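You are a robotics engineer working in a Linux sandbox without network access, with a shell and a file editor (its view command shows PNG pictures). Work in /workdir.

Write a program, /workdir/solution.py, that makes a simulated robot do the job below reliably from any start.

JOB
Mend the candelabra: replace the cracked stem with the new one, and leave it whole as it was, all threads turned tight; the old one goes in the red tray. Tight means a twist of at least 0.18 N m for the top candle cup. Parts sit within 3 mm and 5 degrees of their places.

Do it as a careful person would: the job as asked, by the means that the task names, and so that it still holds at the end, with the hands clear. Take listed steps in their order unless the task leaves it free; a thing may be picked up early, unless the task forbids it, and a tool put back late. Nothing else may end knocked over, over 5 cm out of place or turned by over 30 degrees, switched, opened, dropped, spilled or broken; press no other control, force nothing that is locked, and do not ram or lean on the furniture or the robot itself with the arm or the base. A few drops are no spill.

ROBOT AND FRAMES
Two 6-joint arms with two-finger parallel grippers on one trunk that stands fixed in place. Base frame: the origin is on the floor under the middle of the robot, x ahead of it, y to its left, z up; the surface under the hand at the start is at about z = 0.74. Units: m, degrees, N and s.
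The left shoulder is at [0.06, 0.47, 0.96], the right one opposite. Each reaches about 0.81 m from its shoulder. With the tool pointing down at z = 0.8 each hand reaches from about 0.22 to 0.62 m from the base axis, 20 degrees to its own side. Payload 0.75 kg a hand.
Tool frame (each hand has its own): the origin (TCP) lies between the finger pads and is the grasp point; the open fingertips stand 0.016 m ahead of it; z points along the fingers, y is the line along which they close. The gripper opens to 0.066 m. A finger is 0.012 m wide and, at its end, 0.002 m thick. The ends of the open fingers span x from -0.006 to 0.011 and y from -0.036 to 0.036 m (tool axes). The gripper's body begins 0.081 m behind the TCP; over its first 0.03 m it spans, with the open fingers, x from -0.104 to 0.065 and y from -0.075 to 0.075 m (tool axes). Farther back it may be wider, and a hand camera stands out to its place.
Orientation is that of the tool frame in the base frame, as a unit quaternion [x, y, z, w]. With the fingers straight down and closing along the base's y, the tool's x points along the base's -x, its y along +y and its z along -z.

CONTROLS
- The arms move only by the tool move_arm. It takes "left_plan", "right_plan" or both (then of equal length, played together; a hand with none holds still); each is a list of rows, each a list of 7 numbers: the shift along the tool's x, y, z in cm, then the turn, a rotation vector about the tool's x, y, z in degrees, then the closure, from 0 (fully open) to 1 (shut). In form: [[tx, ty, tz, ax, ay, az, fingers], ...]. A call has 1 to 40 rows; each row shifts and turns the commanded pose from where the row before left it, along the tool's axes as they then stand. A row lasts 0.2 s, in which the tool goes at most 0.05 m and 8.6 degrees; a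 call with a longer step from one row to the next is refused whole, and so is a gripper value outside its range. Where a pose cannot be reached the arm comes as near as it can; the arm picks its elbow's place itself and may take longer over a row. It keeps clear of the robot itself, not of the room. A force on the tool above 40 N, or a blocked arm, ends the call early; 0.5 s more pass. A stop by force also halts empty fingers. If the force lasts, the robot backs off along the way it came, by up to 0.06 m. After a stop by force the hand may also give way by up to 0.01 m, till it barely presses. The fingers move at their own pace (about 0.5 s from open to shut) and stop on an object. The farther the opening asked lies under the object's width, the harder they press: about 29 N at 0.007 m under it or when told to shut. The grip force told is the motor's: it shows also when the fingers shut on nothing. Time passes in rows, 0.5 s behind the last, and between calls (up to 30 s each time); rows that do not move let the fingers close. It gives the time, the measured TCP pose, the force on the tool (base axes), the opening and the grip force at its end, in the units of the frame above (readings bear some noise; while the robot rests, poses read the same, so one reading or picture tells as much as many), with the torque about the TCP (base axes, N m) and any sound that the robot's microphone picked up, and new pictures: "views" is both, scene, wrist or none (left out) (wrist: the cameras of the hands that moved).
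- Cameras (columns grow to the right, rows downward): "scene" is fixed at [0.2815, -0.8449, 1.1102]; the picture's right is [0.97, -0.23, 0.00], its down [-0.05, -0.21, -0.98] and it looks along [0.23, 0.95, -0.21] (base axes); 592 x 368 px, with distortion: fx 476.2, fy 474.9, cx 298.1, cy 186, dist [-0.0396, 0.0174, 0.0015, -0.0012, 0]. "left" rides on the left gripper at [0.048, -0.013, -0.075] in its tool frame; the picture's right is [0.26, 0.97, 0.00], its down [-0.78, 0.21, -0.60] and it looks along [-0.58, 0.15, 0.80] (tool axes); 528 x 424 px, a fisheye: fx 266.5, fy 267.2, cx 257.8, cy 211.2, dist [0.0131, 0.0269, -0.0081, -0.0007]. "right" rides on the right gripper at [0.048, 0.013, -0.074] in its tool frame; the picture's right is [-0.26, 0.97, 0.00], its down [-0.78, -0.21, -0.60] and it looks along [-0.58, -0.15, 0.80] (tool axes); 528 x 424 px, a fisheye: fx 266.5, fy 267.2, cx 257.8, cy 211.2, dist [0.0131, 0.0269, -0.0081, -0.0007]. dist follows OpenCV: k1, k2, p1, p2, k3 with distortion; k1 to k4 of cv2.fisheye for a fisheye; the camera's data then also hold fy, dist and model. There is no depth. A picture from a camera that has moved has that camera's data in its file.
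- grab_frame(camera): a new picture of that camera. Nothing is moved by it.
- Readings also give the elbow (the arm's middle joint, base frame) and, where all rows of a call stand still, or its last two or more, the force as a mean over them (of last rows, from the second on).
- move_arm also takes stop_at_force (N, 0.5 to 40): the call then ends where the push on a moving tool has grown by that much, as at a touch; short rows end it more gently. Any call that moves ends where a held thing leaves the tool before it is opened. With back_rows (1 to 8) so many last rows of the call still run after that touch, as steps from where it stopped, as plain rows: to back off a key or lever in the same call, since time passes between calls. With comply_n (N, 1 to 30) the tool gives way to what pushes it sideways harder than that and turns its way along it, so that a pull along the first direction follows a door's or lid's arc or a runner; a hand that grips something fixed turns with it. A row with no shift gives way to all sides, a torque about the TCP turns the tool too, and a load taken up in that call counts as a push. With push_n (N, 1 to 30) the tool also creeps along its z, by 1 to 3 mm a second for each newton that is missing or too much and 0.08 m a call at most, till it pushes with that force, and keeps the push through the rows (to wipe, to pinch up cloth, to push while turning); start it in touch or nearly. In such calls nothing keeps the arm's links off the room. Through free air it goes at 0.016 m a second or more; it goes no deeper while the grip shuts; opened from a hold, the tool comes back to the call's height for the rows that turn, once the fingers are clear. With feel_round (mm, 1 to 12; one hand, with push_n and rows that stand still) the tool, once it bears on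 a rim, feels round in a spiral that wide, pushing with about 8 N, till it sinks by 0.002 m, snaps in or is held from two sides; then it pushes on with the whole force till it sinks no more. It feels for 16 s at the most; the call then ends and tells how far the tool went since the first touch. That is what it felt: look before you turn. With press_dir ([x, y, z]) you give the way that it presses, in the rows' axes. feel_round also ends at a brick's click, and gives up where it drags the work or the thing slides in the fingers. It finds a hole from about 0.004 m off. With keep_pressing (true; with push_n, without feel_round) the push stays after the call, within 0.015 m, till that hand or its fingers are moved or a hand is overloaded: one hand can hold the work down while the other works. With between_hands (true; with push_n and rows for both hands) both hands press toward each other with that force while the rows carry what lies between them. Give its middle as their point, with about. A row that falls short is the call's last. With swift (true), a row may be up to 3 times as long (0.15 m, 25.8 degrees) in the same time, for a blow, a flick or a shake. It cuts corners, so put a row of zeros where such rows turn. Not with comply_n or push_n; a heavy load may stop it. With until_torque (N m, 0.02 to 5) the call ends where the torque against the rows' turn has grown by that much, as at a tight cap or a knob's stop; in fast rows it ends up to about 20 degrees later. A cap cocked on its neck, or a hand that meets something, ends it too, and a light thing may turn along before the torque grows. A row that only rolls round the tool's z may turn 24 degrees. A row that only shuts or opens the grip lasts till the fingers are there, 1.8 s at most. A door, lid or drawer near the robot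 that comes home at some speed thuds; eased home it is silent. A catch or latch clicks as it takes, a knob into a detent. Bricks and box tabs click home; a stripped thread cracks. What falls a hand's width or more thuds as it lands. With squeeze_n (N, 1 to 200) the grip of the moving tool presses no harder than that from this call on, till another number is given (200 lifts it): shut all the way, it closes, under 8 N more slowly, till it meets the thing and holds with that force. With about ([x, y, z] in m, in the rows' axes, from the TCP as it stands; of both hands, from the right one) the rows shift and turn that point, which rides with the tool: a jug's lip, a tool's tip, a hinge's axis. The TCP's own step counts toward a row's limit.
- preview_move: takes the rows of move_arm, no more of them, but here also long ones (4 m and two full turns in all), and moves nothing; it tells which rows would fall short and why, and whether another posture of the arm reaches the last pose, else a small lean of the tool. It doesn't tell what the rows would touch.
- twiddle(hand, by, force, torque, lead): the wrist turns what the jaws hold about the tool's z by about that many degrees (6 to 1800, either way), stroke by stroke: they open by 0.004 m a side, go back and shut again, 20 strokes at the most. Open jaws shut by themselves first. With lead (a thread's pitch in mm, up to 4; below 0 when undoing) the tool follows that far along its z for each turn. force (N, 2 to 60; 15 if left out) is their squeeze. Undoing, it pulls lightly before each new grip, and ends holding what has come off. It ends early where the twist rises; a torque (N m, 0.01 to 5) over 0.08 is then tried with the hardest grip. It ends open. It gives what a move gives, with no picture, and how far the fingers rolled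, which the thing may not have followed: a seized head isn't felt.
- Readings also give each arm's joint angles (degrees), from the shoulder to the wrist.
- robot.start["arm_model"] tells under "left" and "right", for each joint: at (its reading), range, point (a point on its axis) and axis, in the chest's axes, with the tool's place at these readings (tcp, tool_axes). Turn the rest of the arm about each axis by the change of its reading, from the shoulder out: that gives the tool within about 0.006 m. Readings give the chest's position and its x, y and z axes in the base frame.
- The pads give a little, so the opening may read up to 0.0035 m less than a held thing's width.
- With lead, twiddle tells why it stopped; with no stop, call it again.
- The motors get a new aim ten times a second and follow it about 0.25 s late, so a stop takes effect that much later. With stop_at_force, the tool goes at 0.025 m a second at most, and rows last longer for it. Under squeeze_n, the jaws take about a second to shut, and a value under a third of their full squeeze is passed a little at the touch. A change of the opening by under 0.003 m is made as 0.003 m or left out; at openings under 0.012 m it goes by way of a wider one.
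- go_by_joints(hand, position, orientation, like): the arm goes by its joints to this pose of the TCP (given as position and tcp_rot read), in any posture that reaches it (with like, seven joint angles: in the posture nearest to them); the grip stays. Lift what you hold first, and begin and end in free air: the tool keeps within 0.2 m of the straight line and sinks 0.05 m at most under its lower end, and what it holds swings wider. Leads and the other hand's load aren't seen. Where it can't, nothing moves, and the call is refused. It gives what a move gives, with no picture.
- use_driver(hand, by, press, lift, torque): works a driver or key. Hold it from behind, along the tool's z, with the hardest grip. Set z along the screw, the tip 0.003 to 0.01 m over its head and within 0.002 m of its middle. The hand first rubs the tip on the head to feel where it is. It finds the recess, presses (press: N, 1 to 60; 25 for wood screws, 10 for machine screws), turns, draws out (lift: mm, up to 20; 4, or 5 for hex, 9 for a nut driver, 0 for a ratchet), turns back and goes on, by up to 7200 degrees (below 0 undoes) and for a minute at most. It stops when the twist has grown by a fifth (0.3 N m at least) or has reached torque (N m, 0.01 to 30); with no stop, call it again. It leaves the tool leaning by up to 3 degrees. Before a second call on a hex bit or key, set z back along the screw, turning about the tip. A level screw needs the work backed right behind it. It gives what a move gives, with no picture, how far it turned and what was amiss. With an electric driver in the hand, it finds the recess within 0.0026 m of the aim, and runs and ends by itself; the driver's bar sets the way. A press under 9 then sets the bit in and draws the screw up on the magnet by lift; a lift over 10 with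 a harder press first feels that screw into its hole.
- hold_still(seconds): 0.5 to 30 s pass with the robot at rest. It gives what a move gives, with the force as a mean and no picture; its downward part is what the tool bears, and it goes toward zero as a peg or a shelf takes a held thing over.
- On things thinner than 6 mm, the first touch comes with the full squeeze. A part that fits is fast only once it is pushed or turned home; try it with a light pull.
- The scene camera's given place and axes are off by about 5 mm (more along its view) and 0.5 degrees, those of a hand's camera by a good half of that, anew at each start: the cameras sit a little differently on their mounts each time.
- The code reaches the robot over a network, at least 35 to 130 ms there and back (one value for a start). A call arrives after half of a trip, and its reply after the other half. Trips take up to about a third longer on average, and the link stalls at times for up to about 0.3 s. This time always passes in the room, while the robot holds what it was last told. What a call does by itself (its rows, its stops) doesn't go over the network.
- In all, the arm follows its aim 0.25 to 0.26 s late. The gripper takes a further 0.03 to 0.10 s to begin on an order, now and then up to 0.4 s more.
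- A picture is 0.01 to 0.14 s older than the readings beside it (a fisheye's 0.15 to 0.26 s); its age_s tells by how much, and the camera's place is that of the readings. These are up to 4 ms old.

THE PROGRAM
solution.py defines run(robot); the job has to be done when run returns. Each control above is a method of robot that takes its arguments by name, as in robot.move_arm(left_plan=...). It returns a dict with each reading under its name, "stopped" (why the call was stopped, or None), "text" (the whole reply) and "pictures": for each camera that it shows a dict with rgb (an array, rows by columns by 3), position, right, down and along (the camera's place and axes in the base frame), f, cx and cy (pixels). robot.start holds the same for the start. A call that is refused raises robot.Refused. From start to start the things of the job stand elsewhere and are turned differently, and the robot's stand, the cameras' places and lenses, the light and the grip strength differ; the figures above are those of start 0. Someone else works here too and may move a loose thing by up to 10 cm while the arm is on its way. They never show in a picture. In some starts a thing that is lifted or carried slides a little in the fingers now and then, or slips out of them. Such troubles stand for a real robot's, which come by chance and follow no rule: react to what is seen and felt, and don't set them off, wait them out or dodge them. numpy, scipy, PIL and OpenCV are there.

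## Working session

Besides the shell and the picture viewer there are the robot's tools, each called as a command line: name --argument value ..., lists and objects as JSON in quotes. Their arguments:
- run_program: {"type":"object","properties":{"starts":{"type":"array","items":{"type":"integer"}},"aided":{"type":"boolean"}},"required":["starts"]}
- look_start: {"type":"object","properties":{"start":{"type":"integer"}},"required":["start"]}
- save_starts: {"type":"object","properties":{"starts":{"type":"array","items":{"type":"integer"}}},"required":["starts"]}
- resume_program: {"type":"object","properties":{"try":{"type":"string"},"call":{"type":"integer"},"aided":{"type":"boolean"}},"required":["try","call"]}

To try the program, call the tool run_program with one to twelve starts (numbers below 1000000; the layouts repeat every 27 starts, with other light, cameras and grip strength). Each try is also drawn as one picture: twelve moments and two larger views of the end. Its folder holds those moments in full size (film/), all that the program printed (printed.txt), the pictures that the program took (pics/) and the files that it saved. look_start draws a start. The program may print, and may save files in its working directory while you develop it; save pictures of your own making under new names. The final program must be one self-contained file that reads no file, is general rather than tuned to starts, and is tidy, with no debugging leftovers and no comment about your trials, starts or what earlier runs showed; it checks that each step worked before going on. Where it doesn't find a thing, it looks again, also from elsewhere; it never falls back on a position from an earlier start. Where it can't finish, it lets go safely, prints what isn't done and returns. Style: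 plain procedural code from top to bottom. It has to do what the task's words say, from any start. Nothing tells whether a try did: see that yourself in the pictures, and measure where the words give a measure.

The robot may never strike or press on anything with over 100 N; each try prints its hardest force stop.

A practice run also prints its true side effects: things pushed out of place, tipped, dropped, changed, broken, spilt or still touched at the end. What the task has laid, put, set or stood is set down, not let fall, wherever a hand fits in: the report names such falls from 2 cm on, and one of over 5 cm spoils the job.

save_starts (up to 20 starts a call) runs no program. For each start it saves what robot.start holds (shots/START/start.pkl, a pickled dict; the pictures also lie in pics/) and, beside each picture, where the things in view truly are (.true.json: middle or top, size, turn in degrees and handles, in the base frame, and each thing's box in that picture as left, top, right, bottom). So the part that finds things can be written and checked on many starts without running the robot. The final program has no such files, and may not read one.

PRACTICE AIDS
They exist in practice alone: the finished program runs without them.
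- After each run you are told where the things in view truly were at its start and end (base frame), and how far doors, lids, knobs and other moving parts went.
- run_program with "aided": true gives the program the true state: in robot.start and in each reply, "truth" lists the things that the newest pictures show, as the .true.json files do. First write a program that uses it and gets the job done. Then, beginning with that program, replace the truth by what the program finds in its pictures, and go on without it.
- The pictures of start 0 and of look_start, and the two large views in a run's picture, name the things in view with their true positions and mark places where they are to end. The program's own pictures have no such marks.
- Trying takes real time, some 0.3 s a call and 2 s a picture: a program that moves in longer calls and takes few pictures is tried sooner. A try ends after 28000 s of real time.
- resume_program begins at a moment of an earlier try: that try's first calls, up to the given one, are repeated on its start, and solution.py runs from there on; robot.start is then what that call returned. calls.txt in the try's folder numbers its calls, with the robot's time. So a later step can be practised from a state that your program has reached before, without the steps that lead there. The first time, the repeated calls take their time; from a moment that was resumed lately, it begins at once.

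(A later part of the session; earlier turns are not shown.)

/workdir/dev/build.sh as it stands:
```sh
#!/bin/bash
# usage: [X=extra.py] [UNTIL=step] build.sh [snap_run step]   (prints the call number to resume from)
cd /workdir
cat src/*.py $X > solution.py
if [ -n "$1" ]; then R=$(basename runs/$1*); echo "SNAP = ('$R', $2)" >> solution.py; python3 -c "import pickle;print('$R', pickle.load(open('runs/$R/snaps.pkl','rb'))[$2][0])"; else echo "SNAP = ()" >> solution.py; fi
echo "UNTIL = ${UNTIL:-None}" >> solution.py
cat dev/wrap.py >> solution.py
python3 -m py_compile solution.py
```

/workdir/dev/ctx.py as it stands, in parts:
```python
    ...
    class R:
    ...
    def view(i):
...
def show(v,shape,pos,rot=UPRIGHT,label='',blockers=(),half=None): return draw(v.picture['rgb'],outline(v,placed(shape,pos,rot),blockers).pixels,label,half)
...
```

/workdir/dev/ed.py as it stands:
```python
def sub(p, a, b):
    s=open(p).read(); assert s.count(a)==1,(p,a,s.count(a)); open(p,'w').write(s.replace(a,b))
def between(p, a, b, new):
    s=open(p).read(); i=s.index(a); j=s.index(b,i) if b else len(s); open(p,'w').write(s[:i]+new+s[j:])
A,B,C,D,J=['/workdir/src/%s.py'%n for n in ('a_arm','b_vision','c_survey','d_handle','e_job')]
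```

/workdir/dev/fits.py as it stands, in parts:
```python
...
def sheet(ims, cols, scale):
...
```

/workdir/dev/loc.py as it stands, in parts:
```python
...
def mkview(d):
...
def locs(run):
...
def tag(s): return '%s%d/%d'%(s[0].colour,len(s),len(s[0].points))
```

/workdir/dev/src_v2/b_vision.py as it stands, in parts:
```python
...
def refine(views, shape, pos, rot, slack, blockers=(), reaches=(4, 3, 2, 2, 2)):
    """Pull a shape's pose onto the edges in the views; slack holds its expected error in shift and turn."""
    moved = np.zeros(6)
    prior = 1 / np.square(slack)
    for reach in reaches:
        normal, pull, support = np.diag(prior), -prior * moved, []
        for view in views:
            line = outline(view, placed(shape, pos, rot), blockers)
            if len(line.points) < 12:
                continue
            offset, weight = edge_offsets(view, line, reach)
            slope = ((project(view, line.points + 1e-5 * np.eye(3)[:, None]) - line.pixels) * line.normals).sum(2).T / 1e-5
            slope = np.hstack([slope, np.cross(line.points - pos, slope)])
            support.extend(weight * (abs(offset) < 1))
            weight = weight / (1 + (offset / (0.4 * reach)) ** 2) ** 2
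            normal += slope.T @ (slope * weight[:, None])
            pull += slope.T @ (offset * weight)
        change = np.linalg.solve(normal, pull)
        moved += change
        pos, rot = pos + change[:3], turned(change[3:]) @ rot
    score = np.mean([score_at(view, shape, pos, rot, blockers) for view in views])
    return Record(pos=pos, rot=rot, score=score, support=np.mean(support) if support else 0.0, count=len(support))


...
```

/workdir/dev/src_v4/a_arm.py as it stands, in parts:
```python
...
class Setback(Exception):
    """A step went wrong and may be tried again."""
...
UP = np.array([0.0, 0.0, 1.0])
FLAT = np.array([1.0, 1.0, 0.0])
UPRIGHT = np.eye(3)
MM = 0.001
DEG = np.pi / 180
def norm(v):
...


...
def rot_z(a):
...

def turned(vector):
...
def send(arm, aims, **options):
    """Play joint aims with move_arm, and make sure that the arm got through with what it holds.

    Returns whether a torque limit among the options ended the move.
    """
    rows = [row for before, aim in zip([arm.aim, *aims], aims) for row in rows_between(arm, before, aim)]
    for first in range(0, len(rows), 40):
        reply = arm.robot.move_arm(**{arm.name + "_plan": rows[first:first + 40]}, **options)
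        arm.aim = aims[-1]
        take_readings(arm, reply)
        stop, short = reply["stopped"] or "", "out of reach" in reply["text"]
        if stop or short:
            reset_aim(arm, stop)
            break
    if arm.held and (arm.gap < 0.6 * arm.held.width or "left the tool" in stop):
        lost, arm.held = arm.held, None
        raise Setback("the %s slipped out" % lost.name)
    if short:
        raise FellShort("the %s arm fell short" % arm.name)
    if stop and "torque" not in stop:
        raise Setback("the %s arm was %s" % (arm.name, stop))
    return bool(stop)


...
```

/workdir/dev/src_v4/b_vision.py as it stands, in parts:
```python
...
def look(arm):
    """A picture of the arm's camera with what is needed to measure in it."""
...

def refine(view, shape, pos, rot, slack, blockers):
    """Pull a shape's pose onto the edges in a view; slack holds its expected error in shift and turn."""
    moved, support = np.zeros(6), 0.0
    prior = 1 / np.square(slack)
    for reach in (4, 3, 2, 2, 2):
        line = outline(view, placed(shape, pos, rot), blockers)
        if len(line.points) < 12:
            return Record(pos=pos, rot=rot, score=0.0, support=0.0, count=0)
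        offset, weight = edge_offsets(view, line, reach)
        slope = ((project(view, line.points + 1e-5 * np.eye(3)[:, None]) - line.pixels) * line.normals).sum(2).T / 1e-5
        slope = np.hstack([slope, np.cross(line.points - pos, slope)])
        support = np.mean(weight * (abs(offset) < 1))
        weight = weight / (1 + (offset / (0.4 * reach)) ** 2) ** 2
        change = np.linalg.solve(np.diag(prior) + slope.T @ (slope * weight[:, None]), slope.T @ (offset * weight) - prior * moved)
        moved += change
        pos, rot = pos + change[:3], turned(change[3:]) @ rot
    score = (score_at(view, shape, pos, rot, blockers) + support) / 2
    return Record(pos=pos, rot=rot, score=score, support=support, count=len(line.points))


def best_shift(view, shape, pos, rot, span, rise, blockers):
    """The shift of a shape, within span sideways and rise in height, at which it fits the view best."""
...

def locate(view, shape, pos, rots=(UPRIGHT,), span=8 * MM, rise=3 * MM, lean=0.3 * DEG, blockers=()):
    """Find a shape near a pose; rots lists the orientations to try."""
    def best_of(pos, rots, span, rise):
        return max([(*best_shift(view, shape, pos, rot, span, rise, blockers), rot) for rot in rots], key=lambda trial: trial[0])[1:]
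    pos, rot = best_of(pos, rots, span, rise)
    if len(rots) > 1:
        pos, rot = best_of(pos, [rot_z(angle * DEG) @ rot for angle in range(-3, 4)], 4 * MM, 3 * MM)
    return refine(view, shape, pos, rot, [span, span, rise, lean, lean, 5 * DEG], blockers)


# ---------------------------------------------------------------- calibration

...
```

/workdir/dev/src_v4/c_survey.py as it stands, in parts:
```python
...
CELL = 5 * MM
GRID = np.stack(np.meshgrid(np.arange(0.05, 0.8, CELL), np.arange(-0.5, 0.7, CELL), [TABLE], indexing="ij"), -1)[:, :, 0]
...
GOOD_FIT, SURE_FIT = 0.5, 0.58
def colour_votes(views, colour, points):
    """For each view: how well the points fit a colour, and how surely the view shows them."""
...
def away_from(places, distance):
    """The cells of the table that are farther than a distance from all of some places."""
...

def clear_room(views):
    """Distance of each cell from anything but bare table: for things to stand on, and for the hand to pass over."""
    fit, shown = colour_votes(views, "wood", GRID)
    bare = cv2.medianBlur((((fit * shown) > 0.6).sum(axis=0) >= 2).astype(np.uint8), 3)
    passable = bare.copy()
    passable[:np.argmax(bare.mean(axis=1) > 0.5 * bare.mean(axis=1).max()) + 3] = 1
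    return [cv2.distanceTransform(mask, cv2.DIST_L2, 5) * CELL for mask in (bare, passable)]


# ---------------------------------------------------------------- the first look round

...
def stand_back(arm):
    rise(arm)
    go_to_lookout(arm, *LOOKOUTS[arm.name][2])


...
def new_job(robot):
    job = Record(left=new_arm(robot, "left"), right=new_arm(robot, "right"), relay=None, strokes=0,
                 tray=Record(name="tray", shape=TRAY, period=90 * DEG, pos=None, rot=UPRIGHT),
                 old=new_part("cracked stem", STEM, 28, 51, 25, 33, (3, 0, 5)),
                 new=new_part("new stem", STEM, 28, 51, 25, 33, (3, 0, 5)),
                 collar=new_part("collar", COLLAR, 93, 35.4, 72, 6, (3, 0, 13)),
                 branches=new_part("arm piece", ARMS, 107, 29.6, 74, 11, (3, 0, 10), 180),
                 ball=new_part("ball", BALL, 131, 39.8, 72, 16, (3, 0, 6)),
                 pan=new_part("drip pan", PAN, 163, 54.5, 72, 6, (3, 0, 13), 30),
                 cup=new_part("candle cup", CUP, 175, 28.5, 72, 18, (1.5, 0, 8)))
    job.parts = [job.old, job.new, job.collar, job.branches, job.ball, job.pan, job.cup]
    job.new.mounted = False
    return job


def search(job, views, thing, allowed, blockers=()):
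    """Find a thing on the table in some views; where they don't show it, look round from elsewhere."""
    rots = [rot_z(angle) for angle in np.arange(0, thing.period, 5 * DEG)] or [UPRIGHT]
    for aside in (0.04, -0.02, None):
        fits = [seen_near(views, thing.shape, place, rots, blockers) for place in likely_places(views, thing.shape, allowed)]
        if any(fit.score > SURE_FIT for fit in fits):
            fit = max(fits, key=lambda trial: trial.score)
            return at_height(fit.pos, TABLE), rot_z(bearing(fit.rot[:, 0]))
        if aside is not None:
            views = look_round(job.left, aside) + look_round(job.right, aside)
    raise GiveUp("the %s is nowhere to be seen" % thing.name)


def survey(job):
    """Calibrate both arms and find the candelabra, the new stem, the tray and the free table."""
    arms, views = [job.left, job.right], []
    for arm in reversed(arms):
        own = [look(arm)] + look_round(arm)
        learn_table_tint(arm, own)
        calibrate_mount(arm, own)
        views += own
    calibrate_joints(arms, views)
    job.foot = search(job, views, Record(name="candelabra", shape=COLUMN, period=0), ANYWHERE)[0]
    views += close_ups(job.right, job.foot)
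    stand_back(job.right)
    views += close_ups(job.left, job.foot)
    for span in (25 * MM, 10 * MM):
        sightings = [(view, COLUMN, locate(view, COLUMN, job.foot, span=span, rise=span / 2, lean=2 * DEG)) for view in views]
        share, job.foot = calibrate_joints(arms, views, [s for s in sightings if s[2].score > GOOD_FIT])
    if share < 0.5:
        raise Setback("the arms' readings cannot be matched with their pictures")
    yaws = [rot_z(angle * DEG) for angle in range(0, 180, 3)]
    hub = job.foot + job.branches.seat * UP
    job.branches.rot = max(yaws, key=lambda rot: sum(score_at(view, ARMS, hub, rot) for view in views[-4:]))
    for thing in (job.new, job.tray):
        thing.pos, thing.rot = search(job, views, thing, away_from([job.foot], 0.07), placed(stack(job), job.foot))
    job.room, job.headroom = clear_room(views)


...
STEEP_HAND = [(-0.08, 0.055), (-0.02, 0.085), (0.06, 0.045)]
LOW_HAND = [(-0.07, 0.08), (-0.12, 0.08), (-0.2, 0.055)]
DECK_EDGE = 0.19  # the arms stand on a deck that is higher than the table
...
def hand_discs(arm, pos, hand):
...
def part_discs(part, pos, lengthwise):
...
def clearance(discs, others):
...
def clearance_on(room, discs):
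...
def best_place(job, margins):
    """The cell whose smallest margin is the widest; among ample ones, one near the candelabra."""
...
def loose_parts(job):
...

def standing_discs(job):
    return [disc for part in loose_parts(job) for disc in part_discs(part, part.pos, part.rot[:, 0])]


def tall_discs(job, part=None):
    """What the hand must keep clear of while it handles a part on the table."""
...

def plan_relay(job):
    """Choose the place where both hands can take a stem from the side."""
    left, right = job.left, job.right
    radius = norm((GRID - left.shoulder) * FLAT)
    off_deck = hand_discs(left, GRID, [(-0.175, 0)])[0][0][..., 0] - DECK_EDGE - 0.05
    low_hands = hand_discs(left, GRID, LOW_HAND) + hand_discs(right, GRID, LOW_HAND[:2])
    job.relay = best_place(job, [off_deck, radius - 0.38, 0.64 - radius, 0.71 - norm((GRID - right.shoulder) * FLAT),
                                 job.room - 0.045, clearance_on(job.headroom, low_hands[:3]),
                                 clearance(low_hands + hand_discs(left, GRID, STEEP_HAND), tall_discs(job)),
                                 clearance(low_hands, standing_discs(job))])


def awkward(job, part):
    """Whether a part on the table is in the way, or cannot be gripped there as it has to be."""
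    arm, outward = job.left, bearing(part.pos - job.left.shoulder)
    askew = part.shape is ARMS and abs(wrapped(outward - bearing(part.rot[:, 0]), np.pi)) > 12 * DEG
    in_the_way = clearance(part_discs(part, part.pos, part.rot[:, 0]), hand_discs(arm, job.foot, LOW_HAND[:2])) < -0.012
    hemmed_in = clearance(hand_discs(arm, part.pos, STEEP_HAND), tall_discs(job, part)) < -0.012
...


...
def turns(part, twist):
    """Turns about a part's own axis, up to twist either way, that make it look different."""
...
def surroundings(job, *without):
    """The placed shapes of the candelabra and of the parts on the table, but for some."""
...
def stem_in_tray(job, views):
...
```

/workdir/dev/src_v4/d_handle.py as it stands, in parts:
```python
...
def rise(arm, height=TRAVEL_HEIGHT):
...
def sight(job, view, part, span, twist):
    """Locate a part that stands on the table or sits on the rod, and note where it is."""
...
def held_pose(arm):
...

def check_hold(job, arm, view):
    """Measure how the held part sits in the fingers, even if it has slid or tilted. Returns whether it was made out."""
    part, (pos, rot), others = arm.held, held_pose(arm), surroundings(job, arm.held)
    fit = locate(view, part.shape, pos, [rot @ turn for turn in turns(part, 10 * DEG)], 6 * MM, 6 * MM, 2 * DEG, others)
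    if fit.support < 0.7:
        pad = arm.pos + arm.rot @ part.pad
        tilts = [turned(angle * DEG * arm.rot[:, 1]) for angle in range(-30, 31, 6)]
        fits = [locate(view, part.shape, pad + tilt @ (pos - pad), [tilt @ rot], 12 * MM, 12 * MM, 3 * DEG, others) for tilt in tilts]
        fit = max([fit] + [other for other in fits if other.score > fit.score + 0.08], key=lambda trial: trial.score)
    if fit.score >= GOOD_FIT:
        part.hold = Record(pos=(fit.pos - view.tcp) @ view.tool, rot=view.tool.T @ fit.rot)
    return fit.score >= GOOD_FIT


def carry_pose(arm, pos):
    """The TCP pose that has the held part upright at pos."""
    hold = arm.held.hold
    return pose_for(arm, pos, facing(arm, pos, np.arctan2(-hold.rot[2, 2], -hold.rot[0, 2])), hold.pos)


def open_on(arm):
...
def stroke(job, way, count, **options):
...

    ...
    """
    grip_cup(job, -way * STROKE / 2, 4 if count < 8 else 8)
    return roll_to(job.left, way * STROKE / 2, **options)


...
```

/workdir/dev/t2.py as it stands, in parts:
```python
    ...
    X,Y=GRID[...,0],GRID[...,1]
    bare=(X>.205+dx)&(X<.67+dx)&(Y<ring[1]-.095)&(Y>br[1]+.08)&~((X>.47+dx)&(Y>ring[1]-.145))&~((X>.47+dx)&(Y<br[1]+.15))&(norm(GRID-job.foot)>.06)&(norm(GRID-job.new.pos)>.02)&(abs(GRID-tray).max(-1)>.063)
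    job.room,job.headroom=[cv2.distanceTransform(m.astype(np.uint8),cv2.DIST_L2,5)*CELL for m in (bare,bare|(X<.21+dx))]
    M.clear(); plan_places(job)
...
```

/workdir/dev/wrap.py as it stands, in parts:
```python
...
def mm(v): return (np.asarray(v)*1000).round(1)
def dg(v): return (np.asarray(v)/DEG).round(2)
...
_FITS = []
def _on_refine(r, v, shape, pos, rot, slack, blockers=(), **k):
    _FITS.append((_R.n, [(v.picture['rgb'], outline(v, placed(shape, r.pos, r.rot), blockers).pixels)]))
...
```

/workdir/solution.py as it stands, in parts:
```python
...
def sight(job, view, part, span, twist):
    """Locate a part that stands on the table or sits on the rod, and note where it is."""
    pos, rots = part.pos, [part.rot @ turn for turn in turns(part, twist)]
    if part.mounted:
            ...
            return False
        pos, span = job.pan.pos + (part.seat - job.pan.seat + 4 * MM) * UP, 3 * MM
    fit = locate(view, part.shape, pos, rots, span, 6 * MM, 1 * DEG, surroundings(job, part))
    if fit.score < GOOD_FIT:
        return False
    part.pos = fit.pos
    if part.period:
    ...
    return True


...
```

View /workdir/dev/m.png

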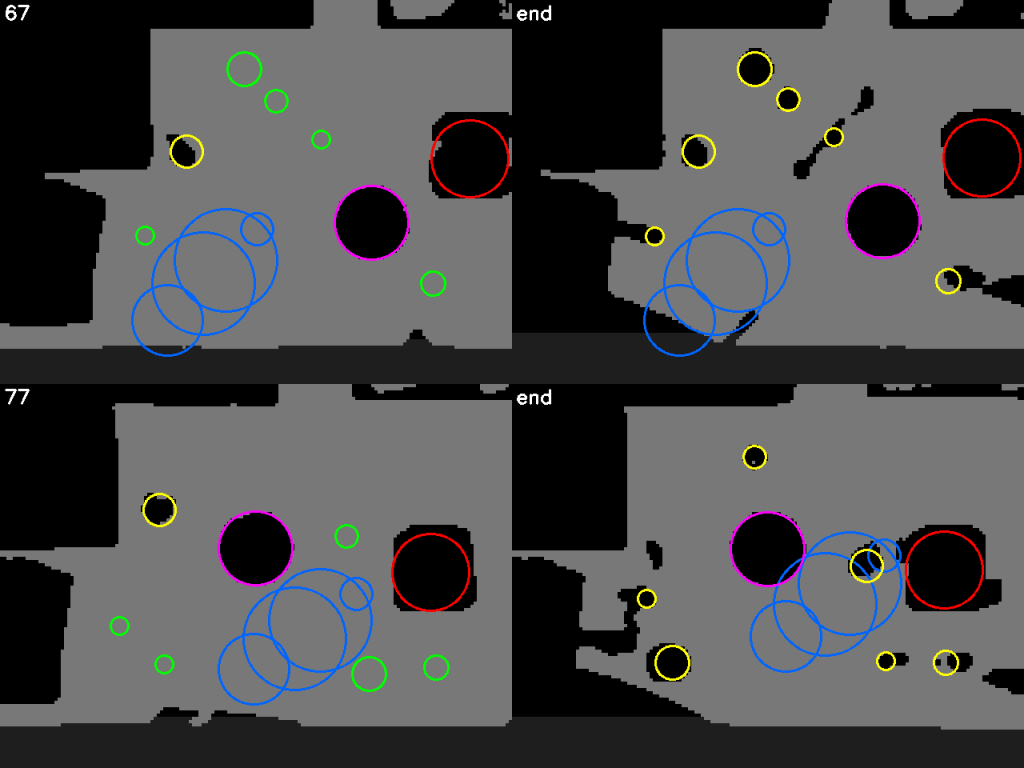

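```bash
cd /workdir && python3 - <<'E'
exec(open('dev/ed.py').read())
between(C,'def clear_room(','# ---------------------------------------------------------------- the first look','''def map_table(job, views):
    """Note each cell's distance from what clutters the table: for things to stand on, and for the hand to pass over."""
    fit, shown = colour_votes(views, "wood", GRID)
    bare = (np.sum(fit * shown > 0.6, axis=0) >= 2) | (job.room > 0) & (np.sum(shown > 0.6, axis=0) < 5)
    bare = cv2.medianBlur((bare | (clearance([(GRID, 0.012)], standing_discs(job)) < 0)).astype(np.uint8), 3)
    passable = bare | ~away_from([job.foot], 0.07)
    passable[:np.argmax(bare.mean(axis=1) > 0.5 * bare.mean(axis=1).max()) + 3] = 1
    job.room, job.headroom = (cv2.distanceTransform(mask, cv2.DIST_L2, 5) * CELL for mask in (bare, passable))


''')
s=open(C).read().replace('job.room, job.headroom = clear_room(views)','map_table(job, views)'); open(C,'w').write(s)
sub(C,'relay=None, strokes=0,','room=0, relay=None, strokes=0,')
sub(C,'''def standing_discs(job):
    return [disc for part in loose_parts(job) for disc in part_discs(part, part.pos, part.rot[:, 0])]''','''def standing_discs(job, without=None):
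    return [disc for part in loose_parts(job) if part is not without for disc in part_discs(part, part.pos, part.rot[:, 0])]''')
between(C,'def plan_relay(','def awkward(','''def plan_relay(job):
    """Choose the place where the left hand can take a stem from the side, and the right hand the cracked one."""
    left, right, stem = job.left, job.right, job.parts[0]
    radius, hands = norm((GRID - left.shoulder) * FLAT), hand_discs(left, GRID, LOW_HAND)
    off_deck = hand_discs(left, GRID, [(-0.175, 0)])[0][0][..., 0] - DECK_EDGE - 0.05
    margins = [off_deck, radius - 0.38, 0.64 - radius, job.room - 0.06, clearance_on(job.headroom, hands)]
    if stem is job.old:
        hands += hand_discs(right, GRID, LOW_HAND[:2])
        margins.append(0.71 - norm((GRID - right.shoulder) * FLAT))
    job.relay = best_place(job, margins + [clearance(hands + hand_discs(left, GRID, STEEP_HAND), tall_discs(job, stem)),
                                           clearance(hands + [(GRID, 0.055)], standing_discs(job, stem))])


''')
# strokes
sub(A,'''    if arm.held and (arm.gap < 0.6 * arm.held.width or "left the tool" in stop):''','''    if arm.held and (arm.gap < 0.6 * arm.held.width or ("left the tool" in stop and not arm.held.mounted)):''')
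sub(A,'''    if stop and "torque" not in stop:
        raise Setback("the %s arm was %s" % (arm.name, stop))
    return bool(stop)''','''    if stop and "torque" not in stop and "left the tool" not in stop:
        raise Setback("the %s arm was %s" % (arm.name, stop))
    return "torque" in stop''')
sub(D,'4 if count < 8 else 8','5 if count < 8 else 8')
between(D,'def check_hold(','def carry_pose(','''def check_hold(job, arm, view):
    """Measure how the held part sits in the fingers, even if it has slid or tilted. Returns whether it was made out."""
    part, (pos, rot), others = arm.held, held_pose(arm), surroundings(job, arm.held)
    rots = [rot @ turn for turn in turns(part, 10 * DEG)]
    fit = locate(view, part.shape, pos, rots, 5 * MM, 5 * MM, 0.05 * DEG, others)
    if fit.score < 0.65:
        slid = locate(view, part.shape, pos - 12 * MM * UP, rots, 9 * MM, 16 * MM, 0.05 * DEG, others)
        fit = slid if slid.score > fit.score + 0.05 else fit
    if fit.score < 0.65:
        middle = fit.pos + part.height * rot[:, 2]
        rots = [turned(angle * DEG * arm.rot[:, 1]) @ rot for angle in range(-30, 31, 6)]
        tilted = best_fit(locate(view, part.shape, middle - part.height * rot[:, 2], [rot], 6 * MM, 6 * MM, 3 * DEG, others)
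                          for rot in rots)
        fit = tilted if tilted.score > fit.score + 0.1 else fit
    if fit.score >= GOOD_FIT:
        part.hold = Record(pos=(fit.pos - view.tcp) @ view.tool, rot=view.tool.T @ fit.rot)
    return fit.score >= GOOD_FIT


''')
between(B,'def locate(','# ---------------------------------------------------------------- calibration','''def best_fit(fits):
    return max(fits, key=lambda fit: fit.score)


def locate(view, shape, expected, rots=(UPRIGHT,), span=8 * MM, rise=3 * MM, lean=0.3 * DEG, blockers=()):
    """Find a shape near where it is expected; rots lists the orientations to try."""
    def best_of(pos, rots, span, rise):
        return max([(*best_shift(view, shape, pos, rot, span, rise, blockers), rot) for rot in rots], key=lambda trial: trial[0])[1:]
    pos, rot = best_of(expected, rots, span, rise)
    if len(rots) > 1:
        pos, rot = best_of(pos, [rot_z(angle * DEG) @ rot for angle in range(-3, 4)], 4 * MM, 3 * MM)
    slack = [span, span, rise, lean, lean, 5 * DEG]
    fit = refine(view, shape, pos, rot, slack, blockers)
    return fit if fit.support > 0.7 else best_fit([fit, refine(view, shape, expected, rot, slack, blockers)])


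''')
sub(C,'fit = max(fits, key=lambda trial: trial.score)','fit = best_fit(fits)')
sub(J,'''    rise(arm)
    if not stem_in_tray(job, [look(arm)]):
''','''    if not sight(job, look(arm), stem, 12 * MM, 0):
''')
E
cat > dev/t19.py <<'E'
exec(open('/workdir/dev/loc.py').read())
import time
for s in (66,67,77,83):
    seen=set(); ch=0; n=0
    for e in locs('030_start%d'%s):
        A=dict(e['args']); A['expected']=A.pop('pos')
        if e['by'][0]=='check_hold' and e['call'] not in seen:
            seen.add(e['call']); v=mkview(e['view']); t=time.process_time()
            part=Record(shape=A['shape'],period=0,height=np.ptp(np.concatenate([p.points for p in A['shape']])[:,2])/2,hold=Record(pos=(A['expected']-v.tcp)@v.tool,rot=v.tool.T@A['rots'][len(A['rots'])//2]))
            h=part.hold; surroundings=lambda *a: A['blockers']
            ok=check_hold(None,Record(held=part,pos=v.tcp,rot=v.tool),v); t=time.process_time()-t
            if t>.4 or not ok: print(s,e['call'],tag(A['shape']),ok,mm(part.hold.pos-h.pos),dg(np.arccos(min(1,part.hold.rot[:,2]@h.rot[:,2]))),'%.1fs'%t)
        elif e['by'][0]=='sight' and e['fit'].support<=.7:
            f=locate(mkview(e['view']),**A); n+=1
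            if norm(f.pos-e['fit'].pos)>1*MM: print('   ',s,e['call'],tag(A['shape']),'%.2f>%.2f'%(e['fit'].score,f.score),mm(f.pos-e['fit'].pos))
E
python3 dev/t19.py
```

```text
    66 62 brass1/48 0.63>0.71 [-0.4 -0.8 -2.5]
    66 82 brass1/48 0.73>0.75 [-0.4 -0.2  3.8]
    66 240 blue1/288 0.57>0.58 [-0.5 -2.1 -0.3]
    66 605 brass1/48 0.75>0.79 [ 0.3 -1.1  0.3]
    66 627 brass1/48 0.74>0.75 [ 1.1 -1.2  0.8]
    66 643 brass1/48 0.71>0.76 [ 1.2 -1.5  1.1]
    66 648 brass1/48 0.75>0.75 [-1.2  0.2  0.9]
    67 27 brass1/48 0.64>0.67 [-1.4  1.4  1.3]
    67 82 brass1/48 0.74>0.82 [-1.5 -0.3  0.3]
    67 82 brass3/108 0.64>0.67 [-1.1  0.5 -0.6]
67 125 brass3/108 True [ 1.6 -1.8 -3.9] 0.06 1.4s
67 233 blue1/288 True [ 0.2 -0.5 -0.2] 0.01 3.0s
    67 245 blue1/288 0.63>0.63 [-1.3  1.2 -0. ]
    77 34 brass1/48 0.64>0.69 [-1.7  1.4  2.2]
    77 61 brass1/48 0.71>0.73 [ 0.5 -0.4  0.9]
    77 137 brass1/48 0.72>0.74 [1.7 0.9 2.9]
77 149 brass3/108 True [ 0.1 -0.3 -0.2] 0.01 1.7s
77 323 blue1/288 True [ 6.6 -0.1 18.6] 0.01 0.8s
    83 27 brass1/48 0.63>0.77 [-2.7  2.2  3. ]
    83 112 brass1/48 0.58>0.62 [-3.7  2.6  3.6]
    83 124 brass1/48 0.62>0.72 [-2.7  2.1  2.7]
    83 166 brass1/48 0.67>0.73 [-1.2  0.9  1.1]
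83 186 brass3/108 True [ 1.3 -1.8 -3. ] 0.03 1.6s
    83 373 blue1/288 0.45>0.49 [-5.6  7.2  0.5]
83 597 brass3/108 True [ 0.6 -0.2  0.1] 0.01 1.4s
    83 659 brass1/48 0.63>0.75 [-2.   1.7  2.2]
    83 673 brass1/48 0.76>0.84 [0.  0.9 2.4]
```

```bash
cd /workdir && python3 - <<'E'
exec(open('dev/ed.py').read())
sub(B,'def refine(view, shape, pos, rot, slack, blockers):','def refine(view, shape, pos, rot, slack, blockers, reaches=(4, 3, 2, 2, 2)):')
sub(B,'for reach in (4, 3, 2, 2, 2):','for reach in reaches:')
sub(B,'''    return fit if fit.support > 0.7 else best_fit([fit, refine(view, shape, expected, rot, slack, blockers)])''','''    if fit.support > 0.75:
        return fit
    return best_fit([fit, refine(view, shape, expected, rot, slack, blockers, (7, 5, 4, 3, 2, 2, 2))])''')
sub('dev/wrap.py','blockers=(), **k):','blockers=(), *a, **k):')
E
cat > dev/t20.py <<'E'
exec(open('/workdir/dev/loc.py').read())
ims=[]; R={}
for s in (66,67,77,83):
    for e in locs('030_start%d'%s):
        A=dict(e['args']); A['expected']=A.pop('pos')
        if e['by'][0] in('sight','watched_offset','rod_tip'):
            v=mkview(e['view']); f=locate(v,**A) if e['fit'].support<=.75 else e['fit']
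            R.setdefault((e['by'][0],tag(A['shape']) if e['by'][0]!='rod_tip' else ''),[]).append((e['fit'].score,f.score,f.support))
            if f.score<.62 : ims.append((f.score,show(v,A['shape'],f.pos,f.rot,'%d %d %.2f %.2f'%(s,e['call'],f.score,f.support),A['blockers'])))
for k,v in R.items(): v=np.array(v); print(k,len(v),v.min(0),np.percentile(v,10,axis=0),np.median(v,axis=0))
sheet([i for _,i in sorted(ims,key=lambda x:x[0])[:8]],4,.6)
E
python3 dev/t20.py
```

```text
('sight', 'brass1/48') 99 [0.57 0.62 0.47] [0.64 0.7  0.59] [0.76 0.78 0.8 ]
('sight', 'brass3/108') 88 [0.56 0.56 0.54] [0.66 0.7  0.71] [0.75 0.76 0.83]
('sight', 'white1/252') 14 [0.72 0.72 0.82] [0.74 0.74 0.85] [0.82 0.82 0.91]
('sight', 'brass17/144') 28 [0.67 0.68 0.72] [0.73 0.73 0.79] [0.79 0.79 0.86]
('sight', 'brass1/144') 14 [0.79 0.79 0.76] [0.79 0.79 0.8 ] [0.87 0.87 0.91]
('sight', 'blue1/288') 31 [0.45 0.58 0.63] [0.59 0.61 0.73] [0.69 0.71 0.85]
('rod_tip', '') 50 [0.62 0.62 0.68] [0.64 0.66 0.74] [0.73 0.73 0.8 ]
('watched_offset', 'blue1/288') 4 [0.71 0.71 0.87] [0.72 0.72 0.9 ] [0.76 0.76 0.97]
('watched_offset', 'brass1/144') 4 [0.72 0.72 0.8 ] [0.73 0.73 0.83] [0.76 0.76 0.9 ]
('watched_offset', 'brass17/144') 4 [0.81 0.81 0.88] [0.81 0.81 0.88] [0.82 0.82 0.89]
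('watched_offset', 'white1/252') 4 [0.66 0.66 0.83] [0.67 0.67 0.85] [0.7 0.7 0.9]
('watched_offset', 'brass1/48') 5 [0.65 0.65 0.79] [0.68 0.68 0.81] [0.75 0.75 0.86]
('watched_offset', 'brass3/108') 14 [0.59 0.59 0.62] [0.76 0.76 0.83] [0.86 0.86 0.97]
```

View /workdir/dev/m.png

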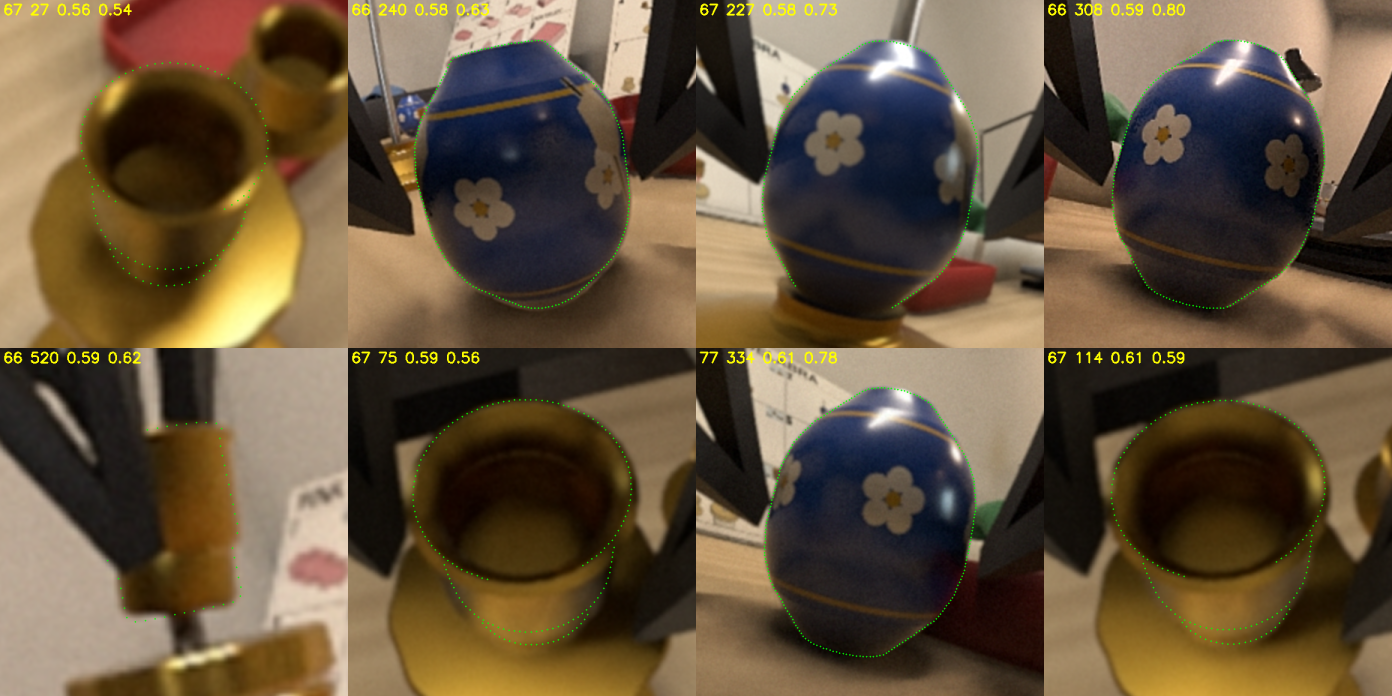

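```bash
cd /workdir && python3 - <<'E'
exec(open('dev/ed.py').read())
sub(D,'pos, rots = part.pos, [part.rot @ turn for turn in turns(part, twist)]','pos, rots, enough = part.pos, [part.rot @ turn for turn in turns(part, twist)], GOOD_FIT')
sub(D,'pos, span = job.pan.pos + (part.seat - job.pan.seat + 4 * MM) * UP, 3 * MM','pos, span, enough = job.pan.pos + (part.seat - job.pan.seat + 4 * MM) * UP, 3 * MM, 0.4')
sub(D,'''    if fit.score < GOOD_FIT:
        return False
    part.pos = fit.pos''','''    if fit.score < enough:
        return False
    part.pos = fit.pos''')
sub('dev/t2.py','bare|(X<.21+dx))','bare|(X<.21+dx)|(norm(GRID-job.foot)<.07))')
sub('dev/t2.py','&(norm(GRID-job.new.pos)>.02)','')
E
python3 dev/t2.py | cut -c1-90; dev/build.sh; python3 - <<'E'
import sys,io,contextlib
G={'__name__':'s'}; exec(open('/workdir/solution.py').read(),G)
s=io.StringIO()
with contextlib.redirect_stdout(s): G['run'](None,('030_start67',30))
print(s.getvalue()[-1500:][:700])
E
```

```text
0 [399. 207.] 15 [370.  40.] [29, 32, 44, 19, 11, 9] 94 274
1 [434.  86.] 66 [350. -40.] [23, 24, 22, 14, 0, 0] 76 279
2 [449.  38.] 86 [350. -70.] [26, 34, 57, 38, 38, 15] 90 289
3 [462.  57.] 94 [350. -25.] [17, 28, 32, 24, 9, 9] 8 294
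4 [440. 162.] 59 [365.  40.] [25, 43, 64, 40, 33, 24] 113 324
5 [529. 154.] 138 [390. 115.] [48, 23, 34, 34, 24, 16] 8 289
6 [449.  90.] 78 [385. -40.] [37, 12, 14, 14, 4, 0] 45 264
7 [475. 167.] 88 [390.  50.] [31, 13, 22, 21, 14, 11] 8 279
8 [408.  72.] 47 [335. -85.] [17, 45, 60, 46, 29, 15] 123 319
9 [493. 131.] 110 [370.  50.] [26, 35, 25, 23, 14, 3] 4 279
10 [420.  86.] 55 [355. -45.] [30, 67, 77, 66, 54, 54] 184 334
11 [398.  98.] 35 [350. -70.] [26, 22, 39, 16, 12, 9] 56 329
12 [364.  82.] 11 [330. -95.] [13, 54, 62, 54, 37, 37] 168 319
13 [378.  -8.] 36 [ 315. -115.] [2, 51, 63, 50, 50, 34] 149 289
14 [336.  81.] -10 [520.  50.] [12, 24, 43, 20, 14, 9] 117 289
15 [446.  56.] 81 [360. -60.] [29, 31, 50, 39, 26, 19] 80 299
16 [366. 132.] 3 [340. -80.] [20, 63, 69, 54, 51, 46] 212 309
17 [375. 349.] -33 [390. 130.] [63, 41, 49, 46, 44, 18] 110 294
18 [458.  89.] 86 [345.  25.] [10, 16, 39, 19, 14, 6] 38 319
19 [482. 105.] 104 [355.  65.] [11, 39, 27, 19, 12, 9] 76 284
20 [360.  86.] 7 [320. -60.] [2, 37, 44, 18, 11, 11] 110 299
21 [419. 159.] 41 [365.  25.] [27, 11, 24, 20, 19, 4] 5 309
22 [476.  89.] 101 [355.  10.] [20, 26, 35, 37, 22, 14] 39 329
23 [462. 172.] 76 [375.  55.] [29, 25, 24, 19, 13, -4] 47 279
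24 [377. 123.] 13 [330.  10.] [0, 34, 29, 24, 24, 9] 58 294
25 [442. 111.] 69 [335. -85.] [17, 55, 64, 41, 39, 11] 134 309
26 [432.  46.] 71 [330. -30.] [7, 45, 65, 52, 45, 16] 126 309
5  733.3] tilt [-0.  -0.1] yaw 2 sc 0.71 sup 0.77 n 93
[25 45s]   fit#101 r red1 [ 474.9 -161.6  734.1] tilt [-0.1 -0.1] yaw 1 sc 0.93 sup 0.96 n 108
[25 45s]   fit#102 r red1 [ 474.8 -162.1  735.7] tilt [-0.  0.] yaw 0 sc 0.86 sup 0.87 n 101
[25 45s]   margin 1
[25 45s]   margin 54
[25 45s]   margin 65
[25 45s]   margin 55
[25 45s]   margin 55
[25 45s]   margin 46
[25 45s] PLAN foot [374.9  -8.6] relay [ 315. -115.] [('new ', 0, [485, 280]), ('coll', 0, [375, 195]), ('arm ', 0, [495, 75]), ('ball', 0, [290, 220]), ('drip', 0, [350, 290]), ('cand', 0, [565, 135])]
[25 45s] STEP 1 call 25 loosen ['candle cup']
[26 60s]     mv l 8 [369.6  -0.4 997. ] err [-0.4  0.8 -3. ] q [-3. 90.  2.] F [-3.
```

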